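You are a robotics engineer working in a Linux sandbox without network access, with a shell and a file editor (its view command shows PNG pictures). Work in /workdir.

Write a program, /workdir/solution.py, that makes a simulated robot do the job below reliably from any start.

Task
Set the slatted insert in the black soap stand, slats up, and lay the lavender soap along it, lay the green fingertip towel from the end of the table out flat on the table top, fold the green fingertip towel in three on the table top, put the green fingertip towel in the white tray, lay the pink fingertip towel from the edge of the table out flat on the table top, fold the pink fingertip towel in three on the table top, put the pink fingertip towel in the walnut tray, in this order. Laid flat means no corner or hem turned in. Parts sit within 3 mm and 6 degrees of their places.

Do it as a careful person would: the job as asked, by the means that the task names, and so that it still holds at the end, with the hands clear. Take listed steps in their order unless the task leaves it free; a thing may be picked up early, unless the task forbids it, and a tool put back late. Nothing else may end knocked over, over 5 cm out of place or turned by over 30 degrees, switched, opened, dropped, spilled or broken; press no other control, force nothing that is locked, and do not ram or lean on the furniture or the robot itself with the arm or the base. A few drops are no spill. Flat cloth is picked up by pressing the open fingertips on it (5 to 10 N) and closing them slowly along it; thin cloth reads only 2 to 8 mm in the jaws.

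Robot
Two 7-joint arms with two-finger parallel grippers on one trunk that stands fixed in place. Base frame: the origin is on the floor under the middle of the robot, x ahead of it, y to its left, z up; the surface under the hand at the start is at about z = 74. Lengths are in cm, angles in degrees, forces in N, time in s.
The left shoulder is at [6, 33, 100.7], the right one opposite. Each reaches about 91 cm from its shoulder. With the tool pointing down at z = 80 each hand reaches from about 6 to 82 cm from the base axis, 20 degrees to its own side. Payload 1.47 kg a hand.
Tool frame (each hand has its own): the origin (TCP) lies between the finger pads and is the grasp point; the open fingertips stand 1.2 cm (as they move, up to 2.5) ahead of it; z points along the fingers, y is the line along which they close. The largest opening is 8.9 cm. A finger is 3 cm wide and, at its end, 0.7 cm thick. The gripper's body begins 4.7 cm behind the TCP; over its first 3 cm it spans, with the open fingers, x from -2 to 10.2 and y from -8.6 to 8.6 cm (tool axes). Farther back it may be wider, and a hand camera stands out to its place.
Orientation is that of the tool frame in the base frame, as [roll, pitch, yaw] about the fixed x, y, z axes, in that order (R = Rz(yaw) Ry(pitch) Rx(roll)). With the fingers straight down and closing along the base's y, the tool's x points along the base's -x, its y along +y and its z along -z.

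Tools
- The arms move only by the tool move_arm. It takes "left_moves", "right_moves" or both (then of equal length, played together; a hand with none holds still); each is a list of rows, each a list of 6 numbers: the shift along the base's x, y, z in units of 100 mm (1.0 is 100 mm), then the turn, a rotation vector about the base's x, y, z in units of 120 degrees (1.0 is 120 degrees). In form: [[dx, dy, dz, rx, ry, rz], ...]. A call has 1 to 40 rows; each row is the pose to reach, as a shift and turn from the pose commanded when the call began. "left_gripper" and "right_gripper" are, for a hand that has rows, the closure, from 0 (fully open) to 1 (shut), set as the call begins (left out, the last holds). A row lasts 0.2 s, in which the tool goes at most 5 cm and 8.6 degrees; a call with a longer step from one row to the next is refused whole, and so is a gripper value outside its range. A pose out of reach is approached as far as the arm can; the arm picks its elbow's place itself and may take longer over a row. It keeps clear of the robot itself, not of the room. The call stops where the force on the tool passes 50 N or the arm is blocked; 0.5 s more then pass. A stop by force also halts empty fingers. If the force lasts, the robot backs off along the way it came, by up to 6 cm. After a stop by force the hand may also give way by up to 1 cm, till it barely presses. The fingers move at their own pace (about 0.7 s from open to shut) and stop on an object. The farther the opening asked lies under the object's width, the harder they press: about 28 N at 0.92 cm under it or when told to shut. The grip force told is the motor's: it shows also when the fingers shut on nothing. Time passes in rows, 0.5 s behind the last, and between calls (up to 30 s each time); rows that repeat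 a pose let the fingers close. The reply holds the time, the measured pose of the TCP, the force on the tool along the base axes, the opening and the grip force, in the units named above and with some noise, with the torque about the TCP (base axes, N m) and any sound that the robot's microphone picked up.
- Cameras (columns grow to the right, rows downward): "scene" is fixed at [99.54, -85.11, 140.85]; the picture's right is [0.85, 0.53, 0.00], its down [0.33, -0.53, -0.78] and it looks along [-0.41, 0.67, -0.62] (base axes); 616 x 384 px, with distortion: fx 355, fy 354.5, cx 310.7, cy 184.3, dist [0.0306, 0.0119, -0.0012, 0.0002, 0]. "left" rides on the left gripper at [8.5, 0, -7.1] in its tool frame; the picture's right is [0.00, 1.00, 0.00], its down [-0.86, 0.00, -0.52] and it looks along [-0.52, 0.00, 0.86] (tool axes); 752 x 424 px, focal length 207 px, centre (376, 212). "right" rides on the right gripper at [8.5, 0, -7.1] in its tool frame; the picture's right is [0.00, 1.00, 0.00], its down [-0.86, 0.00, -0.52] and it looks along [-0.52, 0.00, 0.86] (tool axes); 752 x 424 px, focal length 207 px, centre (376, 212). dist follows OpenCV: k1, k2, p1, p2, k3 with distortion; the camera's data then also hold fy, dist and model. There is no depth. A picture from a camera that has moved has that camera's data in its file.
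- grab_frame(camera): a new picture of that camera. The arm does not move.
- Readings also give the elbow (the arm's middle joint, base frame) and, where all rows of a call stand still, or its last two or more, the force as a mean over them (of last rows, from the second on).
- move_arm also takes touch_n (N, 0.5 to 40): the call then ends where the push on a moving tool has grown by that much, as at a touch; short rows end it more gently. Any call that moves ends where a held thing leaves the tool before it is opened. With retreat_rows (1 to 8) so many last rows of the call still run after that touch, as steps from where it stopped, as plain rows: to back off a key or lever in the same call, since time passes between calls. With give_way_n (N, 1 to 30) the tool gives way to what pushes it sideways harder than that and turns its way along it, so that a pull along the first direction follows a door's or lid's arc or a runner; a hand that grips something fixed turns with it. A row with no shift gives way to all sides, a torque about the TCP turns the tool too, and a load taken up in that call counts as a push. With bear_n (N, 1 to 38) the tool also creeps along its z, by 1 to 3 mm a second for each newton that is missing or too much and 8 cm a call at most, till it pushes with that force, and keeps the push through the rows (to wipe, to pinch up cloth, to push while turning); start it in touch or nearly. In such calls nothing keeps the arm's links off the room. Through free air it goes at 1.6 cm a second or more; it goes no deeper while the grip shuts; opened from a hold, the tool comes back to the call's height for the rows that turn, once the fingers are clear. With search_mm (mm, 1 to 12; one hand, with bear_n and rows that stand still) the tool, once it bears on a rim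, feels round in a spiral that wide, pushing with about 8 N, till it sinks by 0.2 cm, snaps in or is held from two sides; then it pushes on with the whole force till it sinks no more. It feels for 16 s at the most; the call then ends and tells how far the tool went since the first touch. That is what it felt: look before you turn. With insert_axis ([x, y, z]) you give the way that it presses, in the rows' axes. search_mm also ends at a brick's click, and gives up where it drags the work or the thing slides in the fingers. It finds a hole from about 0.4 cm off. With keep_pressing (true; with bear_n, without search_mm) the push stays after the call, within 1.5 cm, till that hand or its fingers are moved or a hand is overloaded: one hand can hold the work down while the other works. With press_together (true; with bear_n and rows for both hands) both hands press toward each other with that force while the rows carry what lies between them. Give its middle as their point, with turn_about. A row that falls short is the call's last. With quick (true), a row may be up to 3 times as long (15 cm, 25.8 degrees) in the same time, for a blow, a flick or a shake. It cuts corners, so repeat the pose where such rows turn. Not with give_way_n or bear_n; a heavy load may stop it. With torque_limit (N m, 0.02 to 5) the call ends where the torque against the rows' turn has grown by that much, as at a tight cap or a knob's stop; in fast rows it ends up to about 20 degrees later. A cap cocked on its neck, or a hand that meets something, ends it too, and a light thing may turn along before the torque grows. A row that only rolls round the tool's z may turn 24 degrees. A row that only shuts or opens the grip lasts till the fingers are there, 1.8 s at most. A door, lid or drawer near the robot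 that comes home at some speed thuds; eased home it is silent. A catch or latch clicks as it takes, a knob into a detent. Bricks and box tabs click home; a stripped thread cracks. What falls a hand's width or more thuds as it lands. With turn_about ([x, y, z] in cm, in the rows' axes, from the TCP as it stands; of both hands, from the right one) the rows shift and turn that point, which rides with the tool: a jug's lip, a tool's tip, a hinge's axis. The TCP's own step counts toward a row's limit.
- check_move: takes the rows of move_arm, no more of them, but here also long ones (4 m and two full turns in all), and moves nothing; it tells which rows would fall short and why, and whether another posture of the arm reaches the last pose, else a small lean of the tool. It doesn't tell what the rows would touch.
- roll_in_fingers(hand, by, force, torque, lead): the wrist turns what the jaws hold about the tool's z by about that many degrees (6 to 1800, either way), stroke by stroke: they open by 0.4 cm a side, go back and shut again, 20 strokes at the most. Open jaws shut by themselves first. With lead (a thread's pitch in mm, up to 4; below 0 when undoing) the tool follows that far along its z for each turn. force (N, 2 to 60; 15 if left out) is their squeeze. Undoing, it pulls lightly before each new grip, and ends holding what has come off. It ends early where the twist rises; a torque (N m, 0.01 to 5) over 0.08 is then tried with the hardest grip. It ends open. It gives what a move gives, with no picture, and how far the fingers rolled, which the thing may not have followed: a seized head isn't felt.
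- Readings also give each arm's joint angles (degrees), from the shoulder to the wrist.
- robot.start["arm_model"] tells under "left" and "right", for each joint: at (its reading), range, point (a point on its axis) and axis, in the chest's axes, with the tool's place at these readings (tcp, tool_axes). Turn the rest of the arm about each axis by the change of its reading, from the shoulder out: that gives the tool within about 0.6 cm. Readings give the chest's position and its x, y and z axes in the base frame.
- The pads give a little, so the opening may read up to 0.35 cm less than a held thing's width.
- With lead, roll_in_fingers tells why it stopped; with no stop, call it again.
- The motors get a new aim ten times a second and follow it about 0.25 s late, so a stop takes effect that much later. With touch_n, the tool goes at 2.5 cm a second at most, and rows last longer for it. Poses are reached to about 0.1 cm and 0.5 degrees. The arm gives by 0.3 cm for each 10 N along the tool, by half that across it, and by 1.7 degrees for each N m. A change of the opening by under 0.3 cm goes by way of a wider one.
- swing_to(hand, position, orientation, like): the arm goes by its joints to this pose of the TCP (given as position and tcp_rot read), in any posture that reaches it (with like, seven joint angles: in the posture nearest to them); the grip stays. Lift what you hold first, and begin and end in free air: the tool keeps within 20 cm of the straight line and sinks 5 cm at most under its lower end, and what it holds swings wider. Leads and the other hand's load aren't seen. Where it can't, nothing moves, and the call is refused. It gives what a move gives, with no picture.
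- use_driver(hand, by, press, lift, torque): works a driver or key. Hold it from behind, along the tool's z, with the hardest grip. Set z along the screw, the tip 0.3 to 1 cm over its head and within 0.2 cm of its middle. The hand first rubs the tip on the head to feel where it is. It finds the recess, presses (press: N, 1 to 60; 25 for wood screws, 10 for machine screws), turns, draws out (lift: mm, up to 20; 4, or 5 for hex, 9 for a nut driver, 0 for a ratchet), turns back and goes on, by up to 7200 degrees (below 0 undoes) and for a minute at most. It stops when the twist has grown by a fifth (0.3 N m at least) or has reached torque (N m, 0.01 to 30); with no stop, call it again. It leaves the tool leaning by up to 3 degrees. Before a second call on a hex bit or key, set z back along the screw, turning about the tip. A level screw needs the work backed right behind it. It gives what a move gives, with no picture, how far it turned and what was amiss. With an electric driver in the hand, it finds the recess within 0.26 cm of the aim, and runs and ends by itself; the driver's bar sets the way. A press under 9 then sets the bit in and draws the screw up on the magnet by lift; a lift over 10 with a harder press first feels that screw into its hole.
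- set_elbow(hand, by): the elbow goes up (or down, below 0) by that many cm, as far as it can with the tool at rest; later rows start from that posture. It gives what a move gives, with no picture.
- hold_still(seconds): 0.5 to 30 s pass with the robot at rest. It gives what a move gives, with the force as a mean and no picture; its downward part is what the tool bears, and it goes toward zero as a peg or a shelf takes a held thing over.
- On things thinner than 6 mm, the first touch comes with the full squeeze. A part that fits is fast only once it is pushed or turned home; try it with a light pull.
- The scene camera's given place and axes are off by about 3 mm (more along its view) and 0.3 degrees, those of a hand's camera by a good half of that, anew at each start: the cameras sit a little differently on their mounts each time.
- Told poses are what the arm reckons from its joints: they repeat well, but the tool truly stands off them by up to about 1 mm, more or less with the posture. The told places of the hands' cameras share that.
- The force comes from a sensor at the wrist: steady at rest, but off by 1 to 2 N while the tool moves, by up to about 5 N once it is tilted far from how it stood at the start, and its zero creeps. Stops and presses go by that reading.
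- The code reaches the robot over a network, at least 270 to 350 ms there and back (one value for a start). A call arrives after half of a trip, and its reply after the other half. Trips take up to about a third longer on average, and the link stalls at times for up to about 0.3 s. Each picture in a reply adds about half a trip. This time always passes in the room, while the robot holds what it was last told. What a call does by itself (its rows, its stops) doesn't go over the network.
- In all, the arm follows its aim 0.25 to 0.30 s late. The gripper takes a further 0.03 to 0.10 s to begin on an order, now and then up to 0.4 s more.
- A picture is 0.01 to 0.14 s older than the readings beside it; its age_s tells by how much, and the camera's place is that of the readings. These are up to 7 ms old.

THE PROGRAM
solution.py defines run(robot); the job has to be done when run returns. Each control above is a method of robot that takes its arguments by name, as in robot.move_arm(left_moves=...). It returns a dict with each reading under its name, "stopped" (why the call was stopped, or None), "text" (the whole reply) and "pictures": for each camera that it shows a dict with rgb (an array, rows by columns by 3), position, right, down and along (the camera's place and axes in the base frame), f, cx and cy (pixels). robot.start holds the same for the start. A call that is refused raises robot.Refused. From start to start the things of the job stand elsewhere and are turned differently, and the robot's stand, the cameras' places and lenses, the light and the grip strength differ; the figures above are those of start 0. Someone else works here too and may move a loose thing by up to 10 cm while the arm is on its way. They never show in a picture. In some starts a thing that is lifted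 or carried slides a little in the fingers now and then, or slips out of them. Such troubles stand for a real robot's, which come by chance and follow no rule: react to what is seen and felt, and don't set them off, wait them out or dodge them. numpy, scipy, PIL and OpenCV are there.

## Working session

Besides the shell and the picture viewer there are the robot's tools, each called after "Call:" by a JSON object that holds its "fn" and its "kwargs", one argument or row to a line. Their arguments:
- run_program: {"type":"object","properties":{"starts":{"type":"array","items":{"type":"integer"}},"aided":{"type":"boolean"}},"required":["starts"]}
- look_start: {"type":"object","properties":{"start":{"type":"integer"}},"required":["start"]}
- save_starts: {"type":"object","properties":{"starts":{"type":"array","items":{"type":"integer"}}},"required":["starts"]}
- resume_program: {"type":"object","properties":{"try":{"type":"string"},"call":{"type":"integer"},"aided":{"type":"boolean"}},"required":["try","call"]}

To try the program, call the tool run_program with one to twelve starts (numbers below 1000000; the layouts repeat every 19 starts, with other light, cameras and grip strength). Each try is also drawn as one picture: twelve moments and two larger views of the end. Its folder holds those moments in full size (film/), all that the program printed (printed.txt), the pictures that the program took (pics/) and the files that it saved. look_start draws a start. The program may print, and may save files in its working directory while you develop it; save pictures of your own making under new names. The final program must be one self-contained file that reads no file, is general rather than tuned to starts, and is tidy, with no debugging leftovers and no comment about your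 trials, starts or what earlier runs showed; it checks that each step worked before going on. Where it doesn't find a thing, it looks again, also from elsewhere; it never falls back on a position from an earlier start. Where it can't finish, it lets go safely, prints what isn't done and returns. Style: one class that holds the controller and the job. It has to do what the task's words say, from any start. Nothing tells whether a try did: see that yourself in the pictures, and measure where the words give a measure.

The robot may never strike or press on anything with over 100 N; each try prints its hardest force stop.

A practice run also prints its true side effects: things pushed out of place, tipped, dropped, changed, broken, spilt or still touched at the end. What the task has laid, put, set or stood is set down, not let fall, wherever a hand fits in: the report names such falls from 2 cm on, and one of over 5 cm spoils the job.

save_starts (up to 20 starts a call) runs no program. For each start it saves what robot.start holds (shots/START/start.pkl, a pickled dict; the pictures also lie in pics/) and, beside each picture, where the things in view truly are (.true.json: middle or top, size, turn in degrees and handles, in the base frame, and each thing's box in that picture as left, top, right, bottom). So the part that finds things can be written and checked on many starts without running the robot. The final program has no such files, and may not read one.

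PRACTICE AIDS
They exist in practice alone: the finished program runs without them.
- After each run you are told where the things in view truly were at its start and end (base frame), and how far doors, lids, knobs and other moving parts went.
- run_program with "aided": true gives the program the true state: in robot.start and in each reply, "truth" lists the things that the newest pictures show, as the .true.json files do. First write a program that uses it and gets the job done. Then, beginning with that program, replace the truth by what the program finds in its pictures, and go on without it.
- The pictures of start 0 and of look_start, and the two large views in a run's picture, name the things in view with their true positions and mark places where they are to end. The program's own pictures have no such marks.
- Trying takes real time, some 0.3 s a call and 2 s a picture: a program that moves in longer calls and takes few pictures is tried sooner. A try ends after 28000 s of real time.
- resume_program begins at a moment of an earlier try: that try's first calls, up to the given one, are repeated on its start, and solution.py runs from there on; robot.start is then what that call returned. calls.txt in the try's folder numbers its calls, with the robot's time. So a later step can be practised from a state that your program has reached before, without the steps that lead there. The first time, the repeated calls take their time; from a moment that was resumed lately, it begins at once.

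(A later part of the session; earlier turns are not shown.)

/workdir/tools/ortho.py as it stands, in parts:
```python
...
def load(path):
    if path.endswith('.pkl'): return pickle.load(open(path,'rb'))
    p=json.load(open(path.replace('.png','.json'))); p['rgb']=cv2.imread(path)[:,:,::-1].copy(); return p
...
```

```bash
cd /workdir; cat src/a_base.py src/b_eye.py
```

```text
"""Sets up the soap stand, then lays out, folds and puts away the two fingertip towels."""
import itertools

import cv2
import numpy as np
from scipy import ndimage
from scipy.spatial.transform import Rotation

HANDS = ("left", "right")
SIDE = {"left": 1, "right": -1}
SHOULDER = {"left": np.array([6.0, 33.0, 100.7]), "right": np.array([6.0, -33.0, 100.7])}
TABLE = 74.0      # height of the table top
TIP = 2.45        # the shut fingertips stand this far ahead of the TCP
JAWS = 8.88       # largest opening
REACH = 63.0      # largest stretch of an arm, see Job.stretch_of
LONG, SHORT = 30.0, 27.0    # sides of a towel

# Length, width, height and the radius of the edges.
SHAPE = {"stand": (11.5, 7.1, 1.8, 0.1), "insert": (10.0, 5.6, 1.7, 0.05), "soap": (6.8, 4.2, 2.2, 0.6),
         "walnut tray": (34.5, 14.5, 2.6, 0.3), "white tray": (34.5, 14.5, 2.6, 0.3)}
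# Height of a part's foot in the stand, and of the fingertips over its foot when it is gripped.
SEAT = {"insert": 1.0, "soap": 2.7}
GRIP = {"insert": 0.7, "soap": 0.45}
# Tints (log R/G, log B/G, log G) against the wood of the table, and how far they spread.
TINT = {"stand": ((-0.19, 0.36, -0.65), (0.1, 0.18, 0.6)), "soap": ((-0.09, 0.62, 0.08), (0.09, 0.16, 0.4)),
        "walnut tray": ((0.07, 0.17, -0.9), (0.25, 0.25, 0.5)), "white tray": ((-0.22, 0.39, 0.55), (0.1, 0.18, 0.45))}
CLOTH = {"green": np.array([-0.38, 0.15, -0.22]), "pink": np.array([0.09, 0.31, -0.3])}
# Places (x, y) and pitch of the left and the right hand for a look over the whole table.
VIEWPOINTS = (((50, 20, 25), (47, -30, 10)), ((44, 12, 10), (52, -42, 25)), ((54, 0, 25), (45, -55, 10)))


def unit(v):
    return np.asarray(v, float) / max(np.linalg.norm(v), 1e-9)


def distance(a, b):
    return np.linalg.norm(np.asarray(a)[..., :2] - np.asarray(b)[..., :2], axis=-1)


def heading(v):
    return np.degrees(np.arctan2(v[1], v[0]))


def direction(angle):
    return np.array([np.cos(np.radians(angle)), np.sin(np.radians(angle))])


def wrap(angle, period=360.0):
    return (angle + period / 2) % period - period / 2


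def turn(axis, angle):
    return Rotation.from_rotvec(np.radians(angle) * np.asarray(axis, float)).as_matrix()


def box_corners(place, length, width):
    along, across = length / 2 * direction(place[2]), width / 2 * direction(place[2] + 90)
    return place[:2] + np.array([along - across, along + across, across - along, -along - across])


def outside(points, place, length, width):
    """How far the points lie outside a rectangle; below zero inside it."""
    offset = points - place[:2]
    return np.maximum(np.abs(offset @ direction(place[2])) - length / 2, np.abs(offset @ direction(place[2] + 90)) - width / 2)


class Job:
    """The controller and the job.

    A pose is (x, y, height of the fingertips over the table, yaw, pitch); a place is (x, y, heading).
    """

    def __init__(self, robot):
        self.robot = robot
        self.state = robot.start
        self.stance = {h: np.array([SIDE[h] * 180.0, 0.0]) for h in HANDS}    # yaw and pitch, with whole turns kept
        self.holding = set()
        self.places = {}
        self.bounds = None     # near edge, right end and left end of the table
        self.middle = None     # middle of the free part of the table

    # ------------------------------------------------------------------ moving

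    def call(self, name, **args):
        reply = getattr(self.robot, name)(**args)
        if "left_position" in reply:
            self.state = reply
        return reply

    def frame(self, hand):
        return (np.array(self.state[hand + "_position"], float),
                Rotation.from_euler("xyz", self.state[hand + "_tcp_rot"], degrees=True).as_matrix())

    def pose(self, hand):
        position, axes = self.frame(hand)
        return np.r_[position + TIP * axes[:, 2] - [0, 0, TABLE], self.stance[hand]]

    def gap(self, hand):
        return self.state[hand + "_finger_gap"]

    @staticmethod
    def axes_of(pose):
        return turn([0, 0, 1], pose[3]) @ turn([0, 1, 0], pose[4]) @ np.diag([-1.0, 1, -1])

    @staticmethod
    def stretch_of(hand, pose, axes):
        """How far the shoulder is from the wrist's bend when the fingertips are at this pose."""
        arm = np.add(pose[:3], [0, 0, TABLE]) - (24.7 + TIP) * axes[:, 2] - SHOULDER[hand]
        along = arm @ axes[:, 2]
        return np.hypot(along, np.sqrt(max(arm @ arm - along ** 2, 0)) - 7.6)

    def tool_frame(self, hand, pose):
        """The TCP and the tool's axes for a pose; the tool leans outward as far as the reach needs."""
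        tip, axes = pose[:3] + [0, 0, TABLE], self.axes_of(pose)
        if self.stretch_of(hand, pose, axes) > REACH:
            across = unit(np.cross(tip - SHOULDER[hand], [0, 0, 1]))
            low, high = 0.0, 50.0
            for _ in range(10):
                lean = (low + high) / 2
                low, high = (lean, high) if self.stretch_of(hand, pose, turn(across, lean) @ axes) > REACH else (low, lean)
            axes = turn(across, high) @ axes
        return tip - TIP * axes[:, 2], axes

    def rows_for(self, routes, speed):
        """Cuts routes into rows: for each row and hand the TCP, the tool's axes and the stance."""
        last = {h: self.pose(h) for h in routes}
        before = {h: self.frame(h) for h in routes}
        rows = []
        for leg in zip(*routes.values()):
            goal = {h: np.r_[point, last[h][len(point):]] for h, point in zip(routes, leg)}
            steps = int(max(max(np.linalg.norm((goal[h] - last[h])[:3]) / (0.2 * speed),
                                np.linalg.norm((goal[h] - last[h])[3:]) / 8.3) for h in routes)) + 1
            for share in np.arange(1, steps + 1) / steps:
                pose = {h: last[h] + share * (goal[h] - last[h]) for h in routes}
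                after = {h: self.tool_frame(h, pose[h]) for h in routes}
                shift = {h: after[h][0] - before[h][0] for h in routes}
                spin = {h: Rotation.from_matrix(after[h][1] @ before[h][1].T).as_rotvec(degrees=True) for h in routes}
                parts = int(max(max(np.linalg.norm(shift[h]) / 4.95, np.linalg.norm(spin[h]) / 8.5) for h in routes)) + 1
                rows += [{h: (before[h][0] + part * shift[h], turn(spin[h], part) @ before[h][1], pose[h][3:]) for h in routes}
                         for part in np.arange(1, parts + 1) / parts]
                before = after
            last = goal
        return rows

    def move(self, routes, speed=24.0, opening=None, **options):
        """Moves the hands together through their poses (what a pose leaves out stays). True if they got there."""
        rows = self.rows_for(routes, speed)
        origin = {h: self.frame(h) for h in routes}
        for first in range(0, len(rows), 40):
            batch, args = rows[first:first + 40], dict(options)
            for h in routes:
                args[h + "_moves"] = [((row[h][0] - origin[h][0]) / 10).tolist()
                                      + (Rotation.from_matrix(row[h][1] @ origin[h][1].T).as_rotvec(degrees=True) / 120).tolist()
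                                      for row in batch]
                if opening is not None and h not in self.holding:
                    args[h + "_gripper"] = float(np.clip(1 - opening / JAWS, 0, 1))
            reply = self.call("move_arm", **args)
            origin = batch[-1]
            short = reply["stopped"] or "approached as far" in reply["text"]
            if short:
                origin = min(batch, key=lambda row: sum(np.linalg.norm(row[h][0] - self.frame(h)[0])
                                                        + 10 * np.linalg.norm(row[h][1] - self.frame(h)[1]) for h in routes))
            self.stance.update({h: origin[h][2] for h in routes})
            if short:
                return False
        return True

    def jaws(self, hands, opening, rows=3, **options):
        for h in hands:
            options[h + "_moves"] = [[0.0] * 6] * rows
            if opening is not None:
                options[h + "_gripper"] = float(np.clip(1 - opening / JAWS, 0, 1))
        self.call("move_arm", **options)

    def release(self, hands, opening):
        self.jaws(hands, opening)
        self.holding -= set(hands)

    def travel(self, goals, opening=None, clear=10.0):
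        """Takes hands to their goals by way of a clear height; other empty hands go out of the way."""
        goals = {h: goals.get(h) or self.parked(h) for h in HANDS if h in goals or h not in self.holding}
        routes = {}
        for h, goal in goals.items():
            now = self.pose(h)
            rise = max(now[2], clear) if distance(now, goal) > 3 else now[2]
            routes[h] = [[*now[:2], rise], [*goal[:2], max(goal[2], min(rise, clear)), *goal[3:]], goal]
        return self.move(routes, opening=opening)

    def parked(self, hand):
        return [42, np.clip(self.middle[1] + SIDE[hand] * 38, -60, self.bounds[2] - 3), 25, SIDE[hand] * 180, 0]

    @staticmethod
    def yaw_for(hand, closing, near=205):
        """The yaw at which the jaws close along this heading."""
        near *= SIDE[hand]
        return near + wrap(closing - 90 - near, 180)

    def take_posture(self):
        """Brings both arms into an elbow-up posture with the wrists mid-range."""
        for h in HANDS:
            self.call("swing_to", hand=h, position=[44.0, SIDE[h] * 22.0, 104.0], orientation=[180.0, 0.0, 0.0],
                      like=[16, -18, 0, 125, 0, 73, 16])
            self.stance[h] = np.array([SIDE[h] * 180.0, 0.0])

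    # ------------------------------------------------------------------ seeing

    def picture(self, hand):
        return dict(self.call("grab_frame", camera=hand)["pictures"][hand], gap=self.gap(hand))

    @staticmethod
    def project(picture, points):
        rays = np.asarray(points, float) - picture["position"]
        depth = np.maximum(rays @ picture["along"], 1e-3)
        x, y = rays @ picture["right"] / depth, rays @ picture["down"] / depth
        if "dist" in picture:
            k1, k2, p1, p2, k3 = picture["dist"]
            r = x * x + y * y
            gain = 1 + r * (k1 + r * (k2 + r * k3))
            x, y = x * gain + 2 * p1 * x * y + p2 * (r + 2 * x * x), y * gain + p1 * (r + 2 * y * y) + 2 * p2 * x * y
        pixels = [picture["cx"] - 0.5 + picture["f"] * x, picture["cy"] - 0.5 + picture.get("fy", picture["f"]) * y]
        return np.clip(np.stack(pixels, -1), -1e4, 1e4).astype(np.float32)

    def top_view(self, picture, centre, half, height, cell):
        """A map of the picture at one height: each cell's place and its tint against the wood (NaN where unseen)."""
        image = cv2.GaussianBlur(picture["rgb"].astype(np.float32), (0, 0), 0.7)
        rows, columns = np.indices(image.shape[:2])
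        down, aside = (rows - picture["cy"]) / picture["f"], np.abs(columns - picture["cx"]) / picture["f"]
        inner = picture["gap"] / 24 - 0.03
        fingers = (down > 0.03 + picture["gap"] / 80) & (aside > inner) & (aside < inner + 0.1 + down)
        image[fingers | (down > 0.7)] = np.nan
        steps = np.arange(-half, half, cell)
        xy = np.stack(np.meshgrid(centre[0] + steps, centre[1] + steps, indexing="ij"), -1)
        pixels = self.project(picture, np.dstack([xy, np.full(xy.shape[:2], TABLE + height)]))
        log = np.log(cv2.remap(image, pixels, None, cv2.INTER_LINEAR, borderValue=[np.nan] * 3) + 4)
        tint = np.stack([log[..., 0] - log[..., 1], log[..., 2] - log[..., 1], log[..., 1]], -1)
        wood = np.array([0.24, -0.42, 0.0])
        for radius in (0.2, 0.1):
            alike = (distance(tint, wood) < radius) & (tint[..., 2] > 3.8)
            wood = np.median(tint[alike], axis=0) if alike.any() else wood
        return xy, tint - wood

    def on_table(self, xy):
        near, right, left = self.bounds
        return (xy[..., 0] > near + 0.2) & (xy[..., 1] > right) & (xy[..., 1] < left - 0.2)

    def measure_table(self, pictures):
        found = []
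        for picture in pictures:
            xy, tint = self.top_view(picture, (60, -25), 95, 0, 0.25)
            wood = ndimage.binary_opening((distance(tint, [0, 0]) < 0.17) & (tint[..., 2] > -0.8), iterations=2)
            labels = ndimage.label(wood)[0]
            wood = labels == np.argmax(np.bincount(labels[wood], minlength=1))
            near = np.percentile(xy[wood.argmax(0)[wood.any(0)], 0, 0], 12)
            found.append((near, *np.percentile(xy[wood][:, 1], [0.2, 99.8])))
        found = np.array(found)
        self.bounds = found[:, 0].mean(), found[:, 1].min(), found[:, 2].max()

    def find(self, picture, thing, centre, half):
        """Where a thing is roughly, and how clearly it shows: the insert by its slots, the others by their tint."""
        length, width, height, _ = SHAPE[thing]
        xy, tint = self.top_view(picture, centre, half, 0.7 * height, 0.25)
        if thing == "insert":
            like = 2 * np.clip(tint[..., 2], -1.5, 0.3)
        else:
            like = np.clip(2.5 * np.exp(-0.5 * np.sum(((tint - TINT[thing][0]) / TINT[thing][1]) ** 2, -1)) - 0.45, 0, 1)
        like = np.nan_to_num(like) * self.on_table(xy)
        steps = np.arange(-int(2.3 * length) - 9, int(2.3 * length) + 10) * 0.25
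        grid = np.stack(np.meshgrid(steps, steps, indexing="ij"), -1)
        best = (0.0, np.r_[centre[:2], 0])
        for angle in range(-90, 90, 5):
            out, aside = outside(grid, np.array([0, 0, angle]), length, width), grid @ direction(angle + 90)
            masks = [(out < 0, (out > 0.3) & (out < 2))]
            if thing == "insert":
                masks = [((out < 0) & (np.abs(aside - slat) < 0.3), (out < 0) & (np.abs(aside - slot) < 0.25))
                         for slot, slat in ((-1.57, -0.78), (0, -0.78), (0, 0.78), (1.57, 0.78))]
            score = np.min([cv2.filter2D(like, -1, more / more.sum() - less / less.sum(), borderType=cv2.BORDER_CONSTANT)
                            for more, less in masks], axis=0)
            k = np.unravel_index(np.argmax(score), score.shape)
            if score[k] > best[0]:
                best = (score[k], np.r_[xy[k], angle])
        return best

    @staticmethod
    def blocks(thing):
        """A thing's shape as convex point clouds: one rounded box, or the insert's four slats."""
        length, width, height, radius = SHAPE[thing]
        boxes = [(0, width, 0)]
        if thing == "insert":
            boxes = [(y, 0.9, 0.9) for y in np.linspace(0.45 - width / 2, width / 2 - 0.45, 4)]
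        ball = radius * np.array([unit(v) for v in itertools.product(range(-2, 3), repeat=3)])
        cores = [itertools.product((radius - length / 2, length / 2 - radius), (y - w / 2 + radius, y + w / 2 - radius),
                                   (foot + radius, height - radius)) for y, w, foot in boxes]
        return [(np.array(list(core))[:, None] + ball).reshape(-1, 3) for core in cores]

    def fit(self, picture, thing, place, foot=0.0, span=(1.2, 0.7, 9)):
        """Refines a place until the thing's outline lies on the picture's edges. Gives the edges' strength too."""
        colours = np.sqrt(picture["rgb"].astype(np.float32) + 4) @ np.float32([[1, -1, 0], [0, -1, 1], [0.15, 0.15, 0.15]]).T

        def pixels(points, places):
            c, s = direction(places[:, 2:3])
            return self.project(picture, np.stack([places[:, :1] + c * points[:, 0] - s * points[:, 1],
                                                   places[:, 1:2] + s * points[:, 0] + c * points[:, 1],
                                                   0 * c + points[:, 2] + TABLE + foot], -1))

        for blur, scale in ((1.6, 1), (0.8, 0.3), (0.8, 0.08)):
            points, normals = [], []
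            for block in self.blocks(thing):
                seen = pixels(block, place[None])[0]
                hull = cv2.convexHull(seen, returnPoints=False)[:, 0]
                for a, b in zip(hull, np.roll(hull, -1)):
                    count = min(round(distance(seen[a], seen[b]) / 3), 60)
                    points += [block[a] + (block[b] - block[a]) * (k + 0.5) / count for k in range(count)]
                    normals += [unit(seen[b] - seen[a])[::-1] * [1.5 * blur, -1.5 * blur]] * count
            trials = np.array(list(itertools.product(*(np.linspace(-1, 1, n) for n in (17, 13, 9))))) * span * scale
            places = place + trials @ turn([0, 0, 1], place[2]).T
            at, normals = pixels(np.array(points), places), np.float32(normals)
            image = cv2.GaussianBlur(colours, (0, 0), blur)
            jump = cv2.remap(image, at + normals, None, cv2.INTER_LINEAR) - cv2.remap(image, at - normals, None, cv2.INTER_LINEAR)
            score = np.sqrt(np.linalg.norm(jump, axis=-1)).mean(1)
            place = places[np.argmax(score)]
        return score.max(), place

    def outline(self, picture, colour, centre, half=34, height=0.4):
        """The rim of a towel as an anticlockwise ring of points 0.25 cm apart, or None."""
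        xy, tint = self.top_view(picture, centre, half, height, 0.1)
        own = CLOTH[colour]
        share = tint[..., :2] @ own[:2] / (own[:2] @ own[:2])
        aside = np.abs(tint[..., :2] @ unit([-own[1], own[0]]))
        mask = ((share > 0.5) & (aside < 0.15) & (tint[..., 2] > -1.4)
                & (tint[..., 0] + tint[..., 2] < own[0] + own[2] + 0.42) & self.on_table(xy))
        if colour == "pink":
            mask &= outside(xy, self.places["walnut tray"], *SHAPE["walnut tray"][:2]) > 1.5
        mask = cv2.morphologyEx(mask.astype(np.uint8), cv2.MORPH_OPEN, np.ones((5, 5), np.uint8))
        contour = max(cv2.findContours(mask, cv2.RETR_EXTERNAL, cv2.CHAIN_APPROX_NONE)[0], key=cv2.contourArea, default=None)
        if contour is None or cv2.contourArea(contour) < 6000:
            return None
        ring = ndimage.gaussian_filter1d(xy[contour[:, 0, 1], contour[:, 0, 0]], 2, axis=0, mode="wrap")
        if cv2.contourArea(ring.astype(np.float32), oriented=True) < 0:
            ring = ring[::-1]
        run = np.r_[0, np.cumsum(distance(ring[1:], ring[:-1]))]
        return np.stack([np.interp(np.arange(0, run[-1], 0.25), run, ring[:, k]) for k in range(2)], -1)

    def look_around(self, *things):
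        """Finds things or towels from high over the table, from other viewpoints if need be."""
        missing = list(things)
        for spots in VIEWPOINTS:
            self.travel({h: [x, y, 38, SIDE[h] * 180, pitch] for h, (x, y, pitch) in zip(HANDS, spots)}, JAWS)
            pictures = [self.picture(h) for h in HANDS]
            if self.bounds is None:
                self.measure_table(pictures)
            for thing in list(missing):
                if thing in CLOTH:
                    rings = [self.outline(p, thing, (60, -10), 65, 1.0) for p in pictures if thing == "green" or "walnut tray" in self.places]
                    seen = [(self.area(ring) * 10, ring) for ring in rings if ring is not None]
                else:
                    seen = [self.find(p, thing, (60, -20), 62) for p in pictures]
                score, place = max(seen, key=lambda pair: pair[0], default=(0, None))
                self.log("look", thing, round(score, 2), place if thing in SHAPE else place is not None and place.mean(0))  # DEV
                if score > 0.55:
                    self.places[thing] = place
                    missing.remove(thing)
            if not missing:
                return
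        raise LookupError("cannot find: " + ", ".join(missing))

    def find_free_area(self, other=None):
        """The middle of the table's free part: between the trays and the other towel, before the stand."""
        right = max(box_corners(self.places[t], *SHAPE[t][:2])[:, 1].max() for t in ("walnut tray", "white tray"))
        left = self.places[other][:, 1].min() if other else self.bounds[2]
        self.middle = np.array([self.bounds[0] + 17.5, right + np.clip((left - right) / 2, 17.5, 21)])
```

```bash
cd /workdir; cat src/c_parts.py src/d_cloth.py src/dev.py tools/build.py exp/e7.py
```

```text
    # ------------------------------------------------------------------ the soap stand

    def approach_for(self, hand, place):
        """The least pitch at which a hand reaches a place with its jaws across it, and the heading of its fingers."""
        radial = heading(place[:2] - SHOULDER[hand][:2])
        head = radial + wrap(place[2] - radial, 180)
        for pitch in range(0, 34, 2):
            pose = [*place[:2], 1, 180 + head, pitch]
            if self.stretch_of(hand, pose, self.axes_of(pose)) < REACH - 0.4:
                return pitch, head
        return np.inf, head

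    def plan_for(self, part):
        """The hand and pitch to take a part with, and whether that grip will do at the stand too."""
        pitches = {h: [self.approach_for(h, self.places[t])[0] for t in (part, "stand")] for h in HANDS}
        nearest = sorted(HANDS, key=lambda h: distance(SHOULDER[h], self.places[part]))
        hand = min(nearest, key=lambda h: max(pitches[h]))
        if max(pitches[hand]) <= 12:
            return hand, max(pitches[hand]), True
        hand = min(nearest, key=lambda h: pitches[h][0])
        return hand, pitches[hand][0], False

    def over(self, hand, place, height, pitch):
        """The pose at which the lower corners of the pads are this high over the middle of a place."""
        head = self.approach_for(hand, place)[1]
        xy = place[:2] + min(0.035 * pitch, 0.7) * direction(head)
        return [*xy, height + 1.5 * np.sin(np.radians(pitch)), SIDE[hand] * 180 + head, pitch]

    def look_closely(self, hand, thing, pitch, foot=0.0):
        """Hovers over a thing and measures it. Gives the picture, or None if the thing is no longer under the hand."""
        expected = self.places[thing]
        self.travel({hand: self.over(hand, expected, 9, pitch)}, JAWS)
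        picture = self.picture(hand)
        score, place = self.fit(picture, thing, expected, foot)
        self.log("close", thing, round(score, 2), place, expected)  # DEV
        if foot == 0 and (thing != "stand" or score < 0.75):
            clear, rough = self.find(picture, thing, expected, 20)
            self.log("rough", thing, round(clear, 2), rough)  # DEV
            if clear < 0.4:
                self.look_around(thing)
                return None
            score, place = max((score, place), self.fit(picture, thing, rough), key=lambda pair: pair[0])
        self.places[thing] = place
        return picture if distance(place, expected) < 2 and abs(wrap(place[2] - expected[2], 180)) < 15 else None

    def inspect_stand(self, hand, pitch):
        for _ in range(4):
            picture = self.look_closely(hand, "stand", pitch)
            if picture is not None:
                return picture
        raise LookupError("cannot find: stand")

    def seen_in_stand(self, picture, part):
        """Where a part lies in the stand, or None if it is not there."""
        stand = self.places["stand"]
        score, place = self.fit(picture, part, stand, SEAT[part], (1.5, 0.7, 9))
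        self.log("in stand", part, round(score, 2), place - stand)  # DEV
        return place if score > 0.85 else None

    def slide_nearer(self, hand, part):
        """Draws a part that is too far to grip toward the robot, with the fingertips on its top."""
        place, top = self.places[part], SHAPE[part][2]
        radial = heading(place[:2] - SHOULDER[hand][:2])
        others = np.vstack([box_corners(self.places[t], *SHAPE[t][:2]) for t in SHAPE if t != part] + [self.places["green"]])
        goals = [place[:2] - 7 * direction(radial + swerve) for swerve in (0, 20, -20, 40, -40)]
        goal = max(goals, key=lambda xy: min(distance(others, xy).min(), 8))
        spot = place[:2] + 1.3 * direction(radial)
        self.travel({hand: [*spot, top + 2.5, SIDE[hand] * 180 + radial, 30]}, 2.5)
        self.move({hand: [[*spot, top - 0.3]]}, speed=2, touch_n=3)
        self.jaws([hand], None, bear_n=5)
        self.move({hand: [[*(spot + goal - place[:2]), self.pose(hand)[2]]]}, speed=4, bear_n=5)
        self.places[part] = np.r_[goal, place[2]]

    def take_part(self, hand, part, pitch, foot, grip):
        width = SHAPE[part][1]
        self.move({hand: [self.over(hand, self.places[part], foot + SHAPE[part][2] + 1, pitch)]}, opening=width + 1.5)
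        if self.move({hand: [self.over(hand, self.places[part], foot + grip, pitch)]}, speed=2.5, touch_n=6):
            self.jaws([hand], width - 1)
            if abs(self.gap(hand) - width) < 0.4:
                self.holding.add(hand)
                return True
            self.jaws([hand], width + 1.5)
        return False

    def set_down(self, hand, pose, above):
        """Lowers the held part until it rests. Gives how much higher that was than the pose."""
        self.move({hand: [[*pose[:2], self.pose(hand)[2], *pose[3:]], [*pose[:2], pose[2] + above]]}, speed=8)
        self.move({hand: [[*pose[:2], pose[2] - 0.7]]}, speed=1.2, touch_n=3)
        return self.pose(hand)[2] - pose[2]

    def carry_part(self, hand, part, place, pitch, grip):
        pose = self.over(hand, place, 3.8 + grip, pitch)
        self.move({hand: [[*self.pose(hand)[:2], pose[2]], pose]}, speed=14)
        return self.gap(hand) > SHAPE[part][1] - 0.5

    def seat_part(self, hand, part, goal, pitch, grip):
        """Measures the part in the jaws over the stand and sets it in. The camera's own error cancels out."""
        score, held = self.fit(self.picture(hand), part, goal, 3.8, (1.8, 0.6, 6))
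        self.log("held", round(score, 2), held - goal)  # DEV
        error = np.r_[(held - goal)[:2], 0]
        rest = self.set_down(hand, self.over(hand, goal - error, SEAT[part] + grip, pitch), 1.0)
        self.log("rest", rest)  # DEV
        return abs(rest) < 0.45

    def put_aside(self, hand, part, pitch, grip):
        other = self.places["soap" if part == "insert" else "insert"]
        spot = max((np.r_[self.middle + [2, y], 0] for y in (0, 9, -9)), key=lambda place: min(distance(place, other), 14))
        if self.carry_part(hand, part, spot, pitch, grip):
            self.set_down(hand, self.over(hand, spot, grip, pitch), 1.2)
        self.places[part] = spot

    def set_in_stand(self, part):
        """Puts the insert into the stand, or the soap along the insert, and checks how it sits."""
        seat = np.zeros(3)
        for attempt in range(12):
            hand, pitch, direct = self.plan_for(part)
            self.log("plan", part, hand, pitch, direct)  # DEV
            if np.isinf(pitch):
                self.slide_nearer(hand, part)
                self.look_closely(hand, part, 25)
                continue
            lies = None
            if direct:
                picture = self.inspect_stand(hand, pitch)
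                lies = self.seen_in_stand(picture, part)
                if part == "soap" and lies is None:
                    insert = self.seen_in_stand(picture, "insert")
                    seat = seat if insert is None else 0.6 * (insert - self.places["stand"])
                goal = self.places["stand"] + seat
                if lies is not None and distance(lies, goal) < 0.18 and abs(lies[2] - goal[2]) < 3:
                    self.places[part] = lies
                    return True
            if lies is not None:
                self.places[part] = lies
            elif self.look_closely(hand, part, pitch) is None or self.plan_for(part)[0] != hand:
                continue
            grip = GRIP[part] if direct else 0.2
            if self.take_part(hand, part, pitch, 0 if lies is None else SEAT[part], grip):
                if direct and self.carry_part(hand, part, goal, pitch, grip) and self.seat_part(hand, part, goal, pitch, grip):
                    self.places[part] = goal
                elif self.gap(hand) > SHAPE[part][1] - 0.5:
                    self.put_aside(hand, part, pitch, grip)
                self.release([hand], SHAPE[part][1] + 1.2)
            self.move({hand: [[*self.pose(hand)[:2], 9]]})
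        return False

    @staticmethod
    def area(ring):
        return cv2.contourArea(ring.astype(np.float32)) / (LONG * SHORT)


import time, pickle, sys
np.set_printoptions(precision=2, suppress=True, linewidth=200, legacy='1.25')
SIG = {SIGS}
class Dev(Job):
    def __init__(self, robot):
        self.t0 = time.time(); self.f = open('log.txt', 'w'); self.n = 0; self.truth = robot.start.get('truth'); self.seen = {}
        super().__init__(robot)
        self.note_truth(robot.start)
    def note_truth(self, r):
        if r.get('truth'):
            self.truth = r['truth']
            for t in r['truth']: self.seen[t['name']] = t
    def log(self, *a):
        print(f"[{time.time()-self.t0:4.0f} {self.state['time']:5.1f} #{self.n}]", *a, file=self.f, flush=True)
    def call(self, name, **args):
        r = super().call(name, **args); self.n += 1; self.note_truth(r)
        who = []; fr = sys._getframe(1)
        while fr and len(who) < 3:
            if fr.f_code.co_name not in ('call', 'move', 'jaws', 'picture', 'release', '<genexpr>', '<listcomp>', '<dictcomp>'): who.append(fr.f_code.co_name)
            fr = fr.f_back
        if name == 'move_arm':
            s = ' '.join(f"{h[0].upper()}{np.round(self.pose(h)[:3],1).tolist()} F{r[h+'_contact_force']} g{self.gap(h)}" for h in HANDS if h + '_moves' in args)
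            extra = ' | '.join(l for l in r['text'].split('\n') if not l.startswith(('time', 'left_', 'right_', 'chest', 'left joints', 'right joints')))
            extra = extra.replace('the force on the tool changed by as much as was asked', 'TOUCH').split('; the commanded pose')[0]
            self.log('mv', '<'.join(who[:2]), len(args.get('left_moves') or args.get('right_moves')), s, extra[:260])
        elif name == 'grab_frame':
            p = dict(r['pictures'][args['camera']]); p['truth'] = r.get('truth'); p['who'] = who; p['state'] = {k: v for k, v in self.state.items() if k not in ('pictures', 'text', 'truth')}
            p['gap'] = self.state.get(args['camera'] + '_finger_gap'); p['middle'] = self.middle; p['bounds'] = self.bounds; p['places'] = dict(self.places); p['tag'] = getattr(self, 'tag', '')
            rgb = p.pop('rgb'); p['png'] = cv2.imencode('.png', rgb)[1]
            pickle.dump(p, open(f'p{self.n:03d}_{args["camera"]}.pkl', 'wb'))
            self.log('pic', args['camera'], '<'.join(who), [(t['own_corners'], t['lies_open']) for t in (r.get('truth') or []) if 'towel' in t['name'] and self.middle is not None and distance(t['centre'], self.middle) < 22])
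        else: self.log(name, r['text'][:60].replace('\n', ' | '), r.get('stopped'))
        return r
    def layout(self):
        p = np.array(self.robot.start['left_position'] + self.robot.start['right_position'])
        return min(SIG, key=lambda k: np.linalg.norm(p - SIG[k]))
    def begin(self):
        self.take_posture()
        self.look_around('stand', 'insert', 'soap', 'walnut tray', 'white tray', 'green', 'pink')
        self.find_free_area('pink'); self.log('bounds', self.bounds, 'middle', self.middle)
import sys,pickle,glob
sig={s:(lambda d:d['left_position']+d['right_position'])(pickle.load(open(f'/workdir/shots/{s}/start.pkl','rb'))) for s in range(19)}
core=''.join(open(f).read() for f in sorted(glob.glob('/workdir/src/[a-f]_*.py')))
open('/workdir/src/core.py','w').write(core)
if sys.argv[1]=='final':
    text=''.join(l for l in core.splitlines(True) if '# DEV' not in l)
else:
    text=core.split('\ndef run(robot)')[0]+open('/workdir/src/dev.py').read().replace('{SIGS}',repr(sig))+open(sys.argv[1]).read()
open('/workdir/solution.py','w').write(text)
compile(text,'solution.py','exec')

def run(robot):
    J = Dev(robot); J.begin()
    print(J.set_in_stand('insert') and J.set_in_stand('soap'))
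```

```bash
cd /workdir; sed -n 150,379p src/core_old.py; cat exp/e5.py
```

```text
        x, y = rays @ picture["right"] / depth, rays @ picture["down"] / depth
        if "dist" in picture:
            k1, k2, p1, p2, k3 = picture["dist"]
            r = x * x + y * y
            gain = 1 + r * (k1 + r * (k2 + r * k3))
            x, y = x * gain + 2 * p1 * x * y + p2 * (r + 2 * x * x), y * gain + p1 * (r + 2 * y * y) + 2 * p2 * x * y
        return np.stack([picture["cx"] - 0.5 + picture["f"] * x, picture["cy"] - 0.5 + picture.get("fy", picture["f"]) * y], -1)

    def top_view(self, picture, centre, half, height, res=RES):
        steps = np.arange(-half, half, res)
        xy = np.stack(np.meshgrid(centre[0] + steps, centre[1] + steps, indexing="ij"), -1)
        pixels = self.project(picture, np.dstack([xy, np.full(xy.shape[:2], self.table + height)])).astype(np.float32)
        image = cv2.GaussianBlur(picture["rgb"].astype(np.float32), (0, 0), 0.7)
        return xy, cv2.remap(image, pixels[..., 0], pixels[..., 1], cv2.INTER_LINEAR)

    @staticmethod
    def tint(rgb):
        log = np.log(rgb + 4.0)
        return np.stack([log[..., 0] - log[..., 1], log[..., 2] - log[..., 1], log[..., 1]], -1)

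    def against_wood(self, rgb):
        tint = self.tint(rgb)
        wood = np.array([0.24, -0.42, 0.0])
        for radius in (0.2, 0.1):
            wood = np.median(tint[(np.linalg.norm((tint - wood)[..., :2], axis=-1) < radius) & (tint[..., 2] > 3.8)], axis=0)
        return tint - wood

    def outline(self, picture, colour, centre, half=30, height=0.4):
        xy, rgb = self.top_view(picture, centre, half, height)
        tint = self.against_wood(rgb)
        own = np.array(COLOURS[colour])
        share = tint[..., :2] @ own / (own @ own)
        aside = np.abs(tint[..., :2] @ unit([-own[1], own[0]]))
        mask = (share > 0.5) & (aside < 0.15) & (tint[..., 2] > -1.4) & (xy[..., 0] > self.edge + 0.2) & (xy[..., 1] > self.limit)
        mask = cv2.morphologyEx(mask.astype(np.uint8), cv2.MORPH_OPEN, np.ones((5, 5), np.uint8))
        contours = cv2.findContours(mask, cv2.RETR_EXTERNAL, cv2.CHAIN_APPROX_NONE)[0]
        contour = max(contours, key=cv2.contourArea)[:, 0]
        return xy[contour[:, 1], contour[:, 0]]

    def park(self, hand):
        return [42, self.middle[1] + SIDE[hand] * 30, 25, SIDE[hand] * 180, 0, 0]

    def take_posture(self):
        for h in HANDS:
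            x, y = 44.0, SIDE[h] * 22.0
            self.call("swing_to", hand=h, position=[x, y, 104.0], orientation=[180.0, 0.0, 0.0], like=[16, -18, 0, 125, 0, 73, 16])
            self.stance[h] = np.array([SIDE[h] * 180.0, 0.0, 0.0])

    def survey(self, colour, centre, hand=None):
        hand = hand or ("left" if centre[1] > 0 else "right")
        other = HANDS[hand == "left"]
        goal = {hand: [centre[0] + 1, centre[1], 26, SIDE[hand] * 180, -15, 0], other: self.park(other)}
        self.move({h: [[*self.pose(h)[:2], max(self.pose(h)[2], 9)], goal[h]] for h in HANDS})
        return self.resample(self.outline(self.picture(hand), colour, centre))

    def pinch(self, grasps, opening=3.5, above=2.0):
        routes = {h: [[*xy, above + 6, yaw, 0, 0], [*xy, above]] for h, (xy, yaw) in grasps.items()}
        self.move({h: routes.get(h, [self.park(h)] * 2) for h in HANDS}, opening=opening)
        self.move({h: [[*xy, -0.3]] for h, (xy, yaw) in grasps.items()}, speed=2.5, touch_n=4)
        if len(grasps) > 1:
            self.jaws(grasps, None, rows=4, bear_n=6)
        self.jaws(grasps, 0, bear_n=6)
        return all(self.gap(h) > 0.1 for h in grasps)

    @staticmethod
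    def resample(outline, spacing=0.25):
        ring = ndimage.gaussian_filter1d(outline, 2, axis=0, mode="wrap")
        if np.sum(ring[:, 0] * np.roll(ring[:, 1], -1) - ring[:, 1] * np.roll(ring[:, 0], -1)) < 0:
            ring = ring[::-1]
        ring = np.vstack([ring, ring[:1]])
        run = np.r_[0, np.cumsum(np.linalg.norm(np.diff(ring, axis=0), axis=1))]
        at = np.arange(0, run[-1], spacing)
        return np.stack([np.interp(at, run, ring[:, k]) for k in range(2)], -1)

    @staticmethod
    def angles(ring, reach=16):
        ahead, behind = np.roll(ring, -reach, 0) - np.roll(ring, -2, 0), np.roll(ring, reach, 0) - np.roll(ring, 2, 0)
        return (heading(behind.T) - heading(ahead.T)) % 360

    def corners(self, ring):
        angle = self.angles(ring)
        ahead, behind = np.roll(ring, -10, 0) - ring, np.roll(ring, 10, 0) - ring
        sharp = (heading(behind.T) - heading(ahead.T)) % 360
        return [k for k in np.flatnonzero(sharp == ndimage.minimum_filter1d(sharp, 21, mode="wrap")) if angle[k] < 140]

    @staticmethod
    def arc(ring, first, last):
        return ring[np.arange(first, last + 1 + (len(ring) if last < first else 0)) % len(ring)]

    @staticmethod
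    def bulge(arc):
        along = unit(arc[-1] - arc[0])
        return np.abs((arc - arc[0]) @ [-along[1], along[0]]).max()

    def whole_edges(self, ring):
        angle, found = self.angles(ring), []
        corners = self.corners(ring)
        for a in corners:
            for b in corners:
                length = np.linalg.norm(ring[a] - ring[b])
                if TOWEL - 5 < length < TOWEL + 1.5:
                    fault = (abs(length - TOWEL + 0.4) / 2.5 + self.bulge(self.arc(ring, a, b)) / 1.5
                             + (abs(angle[a] - 90) + abs(angle[b] - 90)) / 20)
                    if fault < 3.5:
                        found.append((fault, ring[a], ring[b]))
        return sorted(found, key=lambda edge: edge[0])

    @staticmethod
    def box(ring):
        centre, size, angle = cv2.minAreaRect(ring.astype(np.float32))
        if abs(wrap(angle, 180)) > 45:
            size = size[::-1]
        return np.array(centre), np.array(size), wrap(angle, 90)

    def unevenness(self, ring):
        centre, size, angle = self.box(ring)
        u, v = direction(angle), direction(angle + 90)
        points = [centre + a * size[0] / 2 * u + b * size[1] / 2 * v for a in (-1, 1) for b in (-1, 1)]
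        missing = [np.linalg.norm(ring - p, axis=1).min() for p in points]
        return size, np.array(missing), cv2.contourArea(ring.astype(np.float32)) / TOWEL ** 2

    def is_flat(self, ring):
        size, missing, area = self.unevenness(ring)
        return size.min() > TOWEL - 1 and size.max() < TOWEL + 2 and missing.max() < 1.6 and area > 0.96

    def tip_from(self, ring, held):
        k = int(np.argmax(np.linalg.norm(ring - held, axis=1)))
        return k, unit(ring[k] - self.arc(ring, (k - 20) % len(ring), (k + 20) % len(ring)).mean(0))

    def hem_from(self, ring, k, longest):
        runs = []
        for way in (1, -1):
            arc = ring[(k + way * np.arange(int(longest / 0.25))) % len(ring)]
            runs.append(next((arc[:n] for n in range(24, len(arc)) if self.bulge(arc[4:n]) > 1.2), arc))
        return max(runs, key=len)

    def trail(self, hand, xy, closing, length, opening=3.5, above=2.0):
        side, m = SIDE[hand], self.middle
        if not self.pinch({hand: (xy, self.yaw_for(hand, closing))}, opening, above):
            self.jaws([hand], 5)
            return None
        top = length + 3
        self.move({hand: [[*(xy + m) / 2, 0.7 * top], [m[0], m[1] - side * 17, top, side * 180], [m[0], m[1] - side * 14, length - 3],
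                          [m[0], m[1] - side * 4, length - 7], [m[0], m[1] + side * 16, 3]]}, speed=20)
        self.jaws([hand], 6)
        return self.tip(hand)[:2]

    def lift_pair(self, x, height, yaw, widest):
        y = self.middle[1]
        half = min(np.linalg.norm((self.tip("left") - self.tip("right"))[:2]) / 2 - 0.3, widest / 2)
        self.move({h: [[*self.pose(h)[:2], 9], [x, y + SIDE[h] * half, height, SIDE[h] * yaw]] for h in HANDS}, speed=18)
        self.move({h: [[x, y + SIDE[h] * widest / 2, height]] for h in HANDS}, speed=2.5, touch_n=2)
        return (self.tip("left")[1] - self.tip("right")[1]) / 2 - 0.15

    def spread(self, a, b):
        a, b = (a, b) if a[1] > b[1] else (b, a)
        if not self.pinch({h: (p, self.yaw_for(h, heading(a - b))) for h, p in zip(HANDS, (a, b))}):
            self.jaws(HANDS, 5)
            return None
        half = self.lift_pair(self.edge + 27, 29, 180, 38)
        self.move({h: [[self.edge + x, self.middle[1] + SIDE[h] * half, z] for x, z in ((27, 25), (20, 20), (6, 6), (6, 2))] for h in HANDS}, speed=16)
        self.jaws(HANDS, 5)
        return np.array([self.edge - 100, self.middle[1]])

    def pinch_edge(self, a, b, forward):
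        along = unit(b - a)
        outward = np.array([along[1], -along[0]])
        points = [b - 2.3 * along - 2.0 * outward, a + 2.3 * along - 2.0 * outward]
        if forward @ outward < 0:
            points.reverse()
        return self.pinch({h: (p, self.yaw_for(h, heading(forward), SIDE[h] * 270 + heading(forward))) for h, p in zip(HANDS, points)})

    def lay_by_edge(self, a, b):
        outward = direction(heading(b - a) - 90)
        forward = outward if outward[0] > -0.2 else -outward
        if not self.pinch_edge(a, b, forward):
            self.jaws(HANDS, 5)
            return None
        half = self.lift_pair(self.edge + 3, 31, 270, 26.5)
        way = ((1, 29), (2, 25.5), (9, 23.5), (25, 6), (29.5, 1.2))
        self.move({h: [[self.edge + x, self.middle[1] + SIDE[h] * half, z] for x, z in way] for h in HANDS}, speed=16)
        self.jaws(HANDS, 4)
        self.move({h: [[self.edge + 32, self.middle[1] + SIDE[h] * half, 1.2], [self.edge + 33, self.middle[1] + SIDE[h] * half, 5]] for h in HANDS}, speed=10)
        return np.array([self.edge + 100, self.middle[1]])

    def flatten(self, colour, heap):
        ring = self.survey(colour, heap)
        stage, held = 0, None
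        for _ in range(9):
            edges = self.whole_edges(ring)
            self.log("stage", stage, "edges", [round(e[0], 2) for e in edges], self.unevenness(ring))
            if self.is_flat(ring):
                return ring
            if edges and stage > 0:
                held, stage = self.lay_by_edge(*edges[0][1:]), 3
            elif stage == 0 or held is None:
                k, outward = self.tip_from(ring, ring.mean(0) + [5, 5])
                held, stage = self.trail("left", ring[k] - 3.5 * outward, heading(outward), 33, 4.5, 4.0), 1
            elif stage == 1:
                k, outward = self.tip_from(ring, held)
                held, stage = self.trail("right", ring[k] - 3 * outward, heading(outward), 36), 2
            else:
                k, outward = self.tip_from(ring, held)
                hem = self.hem_from(ring, k, 13 if stage == 2 else 30)
                a, b = (ring[self.tip_from(ring, ring[k])[0]] if stage == 2 else ring[k]), hem[-1]
                inward = [unit(ring[np.linalg.norm(ring - p, axis=1) < 7].mean(0) - p + 0.1 * (ring.mean(0) - p)) for p in (a, b)]
                held, stage = self.spread(a + 3 * inward[0], b + 2.5 * inward[1]), 3
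            ring = self.survey(colour, self.middle)

    def fold_edge(self, a, b, flap):
        inward = direction(heading(b - a) + 90)
        if not self.pinch_edge(a, b, inward if inward[0] > 0 else -inward):
            self.jaws(HANDS, 5)
            return
        start = {h: self.tip(h)[:2] for h in HANDS}
        free = flap - 3.75
        way = ((0.3, 0.6), (1.0, 0.9), (1.6, 0.65))
        self.move({h: [[*(start[h] + u * free * inward), 0.5 + z * free] for u, z in way] + [[*(start[h] + (2 * free - 0.5) * inward), 1.8]] for h in HANDS}, speed=8)
        self.picture("left")
        self.jaws(HANDS, 4)
        self.picture("left")
        self.move({h: [[*(start[h] + (2 * free + 4) * inward), 1.8], [*(start[h] + (2 * free + 6) * inward), 5]] for h in HANDS}, speed=8)

    def fold(self, colour, ring):
        for sign in (1, -1):
            centre, size, angle = self.box(ring)
            u, v = sign * direction(angle), sign * direction(angle + 90)
            self.fold_edge(centre + size[0] / 2 * u - size[1] / 2 * v, centre + size[0] / 2 * u + size[1] / 2 * v, 10)
            ring = self.survey(colour, self.middle)
            self.log("folded", self.box(ring), self.unevenness(ring))

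def run(robot):
    J = Dev(robot); J.cheat()
    J.take_posture()
    ring = J.flatten('green', np.array([60, 22]) + J.o)
    if ring is not None: J.fold('green', ring)
```

```bash
cd /workdir; cat tools/v2.py; cat exp/e4.py | head -60; ls runs/007_start0; cat shots/0/pics/*scene*.true.json | python3 -c "
import json,sys
d=json.load(sys.stdin)
for t in (d if isinstance(d,list) else d.get('things',d)): print(t)
" | cut -c1-900
```

```text
# usage: v2.py cols size who-filter dirs...   (one row per run)
import sys,glob,re; sys.path.insert(0,'/workdir/tools')
from ortho import *; from montage import montage
cols=int(sys.argv[1]); size=int(sys.argv[2]); flt=sys.argv[3]; ims=[]
for d in sys.argv[4:]:
    s=int(re.search(r'start(\d+)',d).group(1)); o=OFF[s%19]; c=(47+o[0],-4.5+o[1]); row=[]
    for f in sorted(glob.glob(d+'/p*.pkl')):
        p=loadp(f)
        if not re.search(flt,'<'.join(p['who'])+f[-10:]): continue
        half=25; res=2*half/size
        if 'scene' in f: im=cv2.resize(p['rgb'][:,116:500,::-1].copy(),(size,size))
        else:
            im=ortho(p,c,half,res)
            for t in p.get('truth') or []:
                if 'towel' in t['name'] and np.linalg.norm(np.array(t['centre'][:2])-c)<20:
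                    mark(im,c,t['own_corners'],half,res); cv2.putText(im,str(t['lies_open']),(3,size-5),0,.45,(255,255,255),1)
        cv2.putText(im,f"{s} {f.split('/')[-1][1:4]} {p['who'][1] if len(p['who'])>1 else ''}",(3,14),0,.45,(255,255,255),1); row.append(im)
    while len(row)%cols and len(sys.argv)>5: row.append(np.zeros((size,size,3),np.uint8))
    ims+=row
montage(ims,cols,'/workdir/view/a.png')

def run(robot):
    J = Dev(robot); J.cheat(); M = J.middle; E = J.edge
    g = np.array([63.7, 25.4]) + J.o
    J.move({'left': [[g[0]-8, g[1]-4, 25, 180, 0, 0]], 'right': [J.park('right')]})
    pt = g + [(0, 0), (-1, -6), (3, 5), (-4, -4)][J.layout() % 4]
    J.pinch({'left': (pt, 180)}, 5, above=4.5)
    # stage 1: loop, then lay toward the left
    J.move({'left': [[*pt, 38], [M[0]+6, M[1]+4, 38], [M[0]+4, M[1]-8, 34], [M[0]-2, M[1]-15, 31], [M[0]-8, M[1]-14, 29], [M[0]-9, M[1]-6, 26], [M[0]+10, M[1]+18, 2]]}, speed=20)
    J.jaws(['left'], 6)
    held = J.tip('left')[:2]
    o = J.survey('green', M)
    tip = o[np.argmax(np.linalg.norm(o - held, axis=1))]
    d = unit(o[np.linalg.norm(o - tip, axis=1) < 6].mean(0) - tip)
    J.move({'left': [J.park('left')], 'right': [[*(tip + 3 * d), 12, J.yaw_for('right', heading(d)), 0, 0]]})
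    J.pinch({'right': (tip + 3 * d, J.yaw_for('right', heading(d)))})
    # stage 2: lay toward the right
    J.move({'right': [[M[0], M[1]+2, 39], [M[0]+2, M[1]+19, 38, -180], [M[0]+2, M[1]+17, 33], [M[0], M[1]+7, 31], [M[0]-2, M[1]-19, 3]]}, speed=20)
    J.jaws(['right'], 6)
    held = J.tip('right')[:2]
    o = J.survey('green', M)
    c = J.corners(o); k = np.argmax(np.linalg.norm(c - held, axis=1)); tip = c[k]
    nb = max([c[k - 1], c[(k + 1) % len(c)]], key=lambda q: np.linalg.norm(q - tip))
    P = tip + unit(nb - tip) * min(np.linalg.norm(nb - tip) - 1, 12)
    H = o[np.argmax(np.linalg.norm(o - tip, axis=1))]
    d = unit(P - H); J.log('tip', tip, 'nb', nb, 'H', H)
    J.pinch({'left': (P - 3 * d, J.yaw_for('left', heading(d))), 'right': (H + 3.5 * d, J.yaw_for('right', heading(d)))})
    def two(length, yaw, out, stretch):
        w = np.linalg.norm((J.tip('left') - J.tip('right'))[:2]) / 2 - 0.5
        J.move({h: [[*J.pose(h)[:2], 8], [M[0]-4, M[1] + SIDE[h] * w, length + 6, SIDE[h] * yaw]] for h in HANDS}, speed=20)
        J.move({h: [[M[0]-4, M[1] + SIDE[h] * stretch, length + 6]] for h in HANDS}, speed=2.5, touch_n=3)
        w = np.linalg.norm((J.tip('left') - J.tip('right'))[:2]) / 2 - 0.2; J.log('width', 2 * w)
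        J.picture('scene')
        J.move({h: [[x, M[1] + SIDE[h] * w, z] for x, z in [(E + 1, length + 3), (E + 1, length - 1), (E + 9, length - 3), (out - 3, 5), (out, 1.2)]] for h in HANDS}, speed=16)
        J.jaws(HANDS, 5)
    two(23, 180, E + 30, 20)
    o = J.survey('green', M)
    c = J.corners(o); J.log(np.round(c, 1).tolist())
    print('layout', J.layout())
calls.txt
film
film.png
log.txt
p004_left.pkl
p011_right.pkl
p022_right.pkl
p033_right.pkl
p044_right.pkl
p055_right.pkl
p066_right.pkl
p077_right.pkl
p088_right.pkl
p099_right.pkl
pics
printed.txt
solution.py
{'name': 'slatted insert', 'centre': [81.0, 1.1, 74.8], 'size': [10.0, 5.6, 1.7], 'yaw': 19.0, 'tilt': 0, 'foot_top_z': [74.0, 75.7], 'box': [393, 175, 429, 195]}
{'name': 'lavender soap', 'centre': [64.5, -19.9, 75.1], 'size': [6.8, 4.2, 2.2], 'yaw': -33.0, 'tilt': 0, 'foot_top_z': [74.0, 76.2], 'box': [316, 194, 339, 217]}
{'name': 'fingertip towel', 'centre': [63.7, 25.4, 76.5], 'corners': [[56.8, 17.4, 74.3], [66.1, 17.0, 75.5], [71.0, 33.5, 74.8], [63.5, 33.0, 74.9]], 'top_z': 81.0, 'own_corners': [[68.5, 24.6, 74.3], [63.5, 16.5, 74.3], [56.8, 17.4, 74.3], [71.7, 29.7, 74.3]], 'lies_open': 0.23, 'box': [360, 117, 415, 149]}
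{'name': 'table top', 'top': [70.0, -30.5, 74.0], 'size': [135.0, 85.0], 'yaw': -90.0}
{'name': 'tray white', 'top': [54.7, -52.9, 74.6], 'size': [33.5, 13.5], 'yaw': -2.0}
{'name': 'fingertip towel', 'centre': [40.0, 23.2, 76.0], 'corners': [[28.1, 16.8, 74.6], [43.1, 15.2, 75.7], [49.0, 22.9, 74.3], [41.0, 33.6, 74.5]], 'top_z': 80.0, 'own_corners': [[43.3, 30.8, 74.3], [49.0, 22.9, 74.3], [28.0, 18.2, 74.3], [41.1, 28.5, 76.7]], 'lies_open': 0.34, 'box': [297, 106, 349, 133]}
{'name': 'tray walnut', 'top': [48.0, -33.2, 74.6], 'size': [33.5, 13.5], 'yaw': 2.0}
{'name': 'walnut tray', 'centre': [48.0, -33.2, 75.3], 'size': [34.5, 14.5, 2.6], 'yaw': 2.0, 'tilt': 0, 'foot_top_z': [74.0, 76.6], 'box': [185, 175, 317, 254]}
{'name': 'soap stand', 'centre': [67.0, -8.5, 74.9], 'size': [11.5, 7.1, 1.8], 'yaw': -90.0, 'tilt': 0, 'foot_top_z': [74.0, 75.8], 'box': [335, 172, 373, 203]}
{'name': 'white tray', 'centre': [54.7, -52.9, 75.3], 'size': [34.5, 14.5, 2.6], 'yaw': -2.0, 'tilt': 0, 'foot_top_z': [74.0, 76.6], 'box': [142, 221, 296, 338]}
```

View /workdir/start0/pics/000_scene.png

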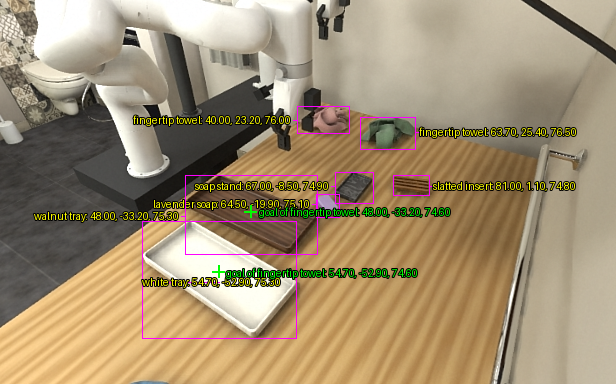

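```bash
cd /workdir; python3 tools/v2.py 10 190 'survey' runs/007_start0 runs/007_start3 runs/007_start5 runs/007_start9 runs/007_start10 runs/007_start14 runs/007_start15 runs/007_start17
```

```text
(no output)
```

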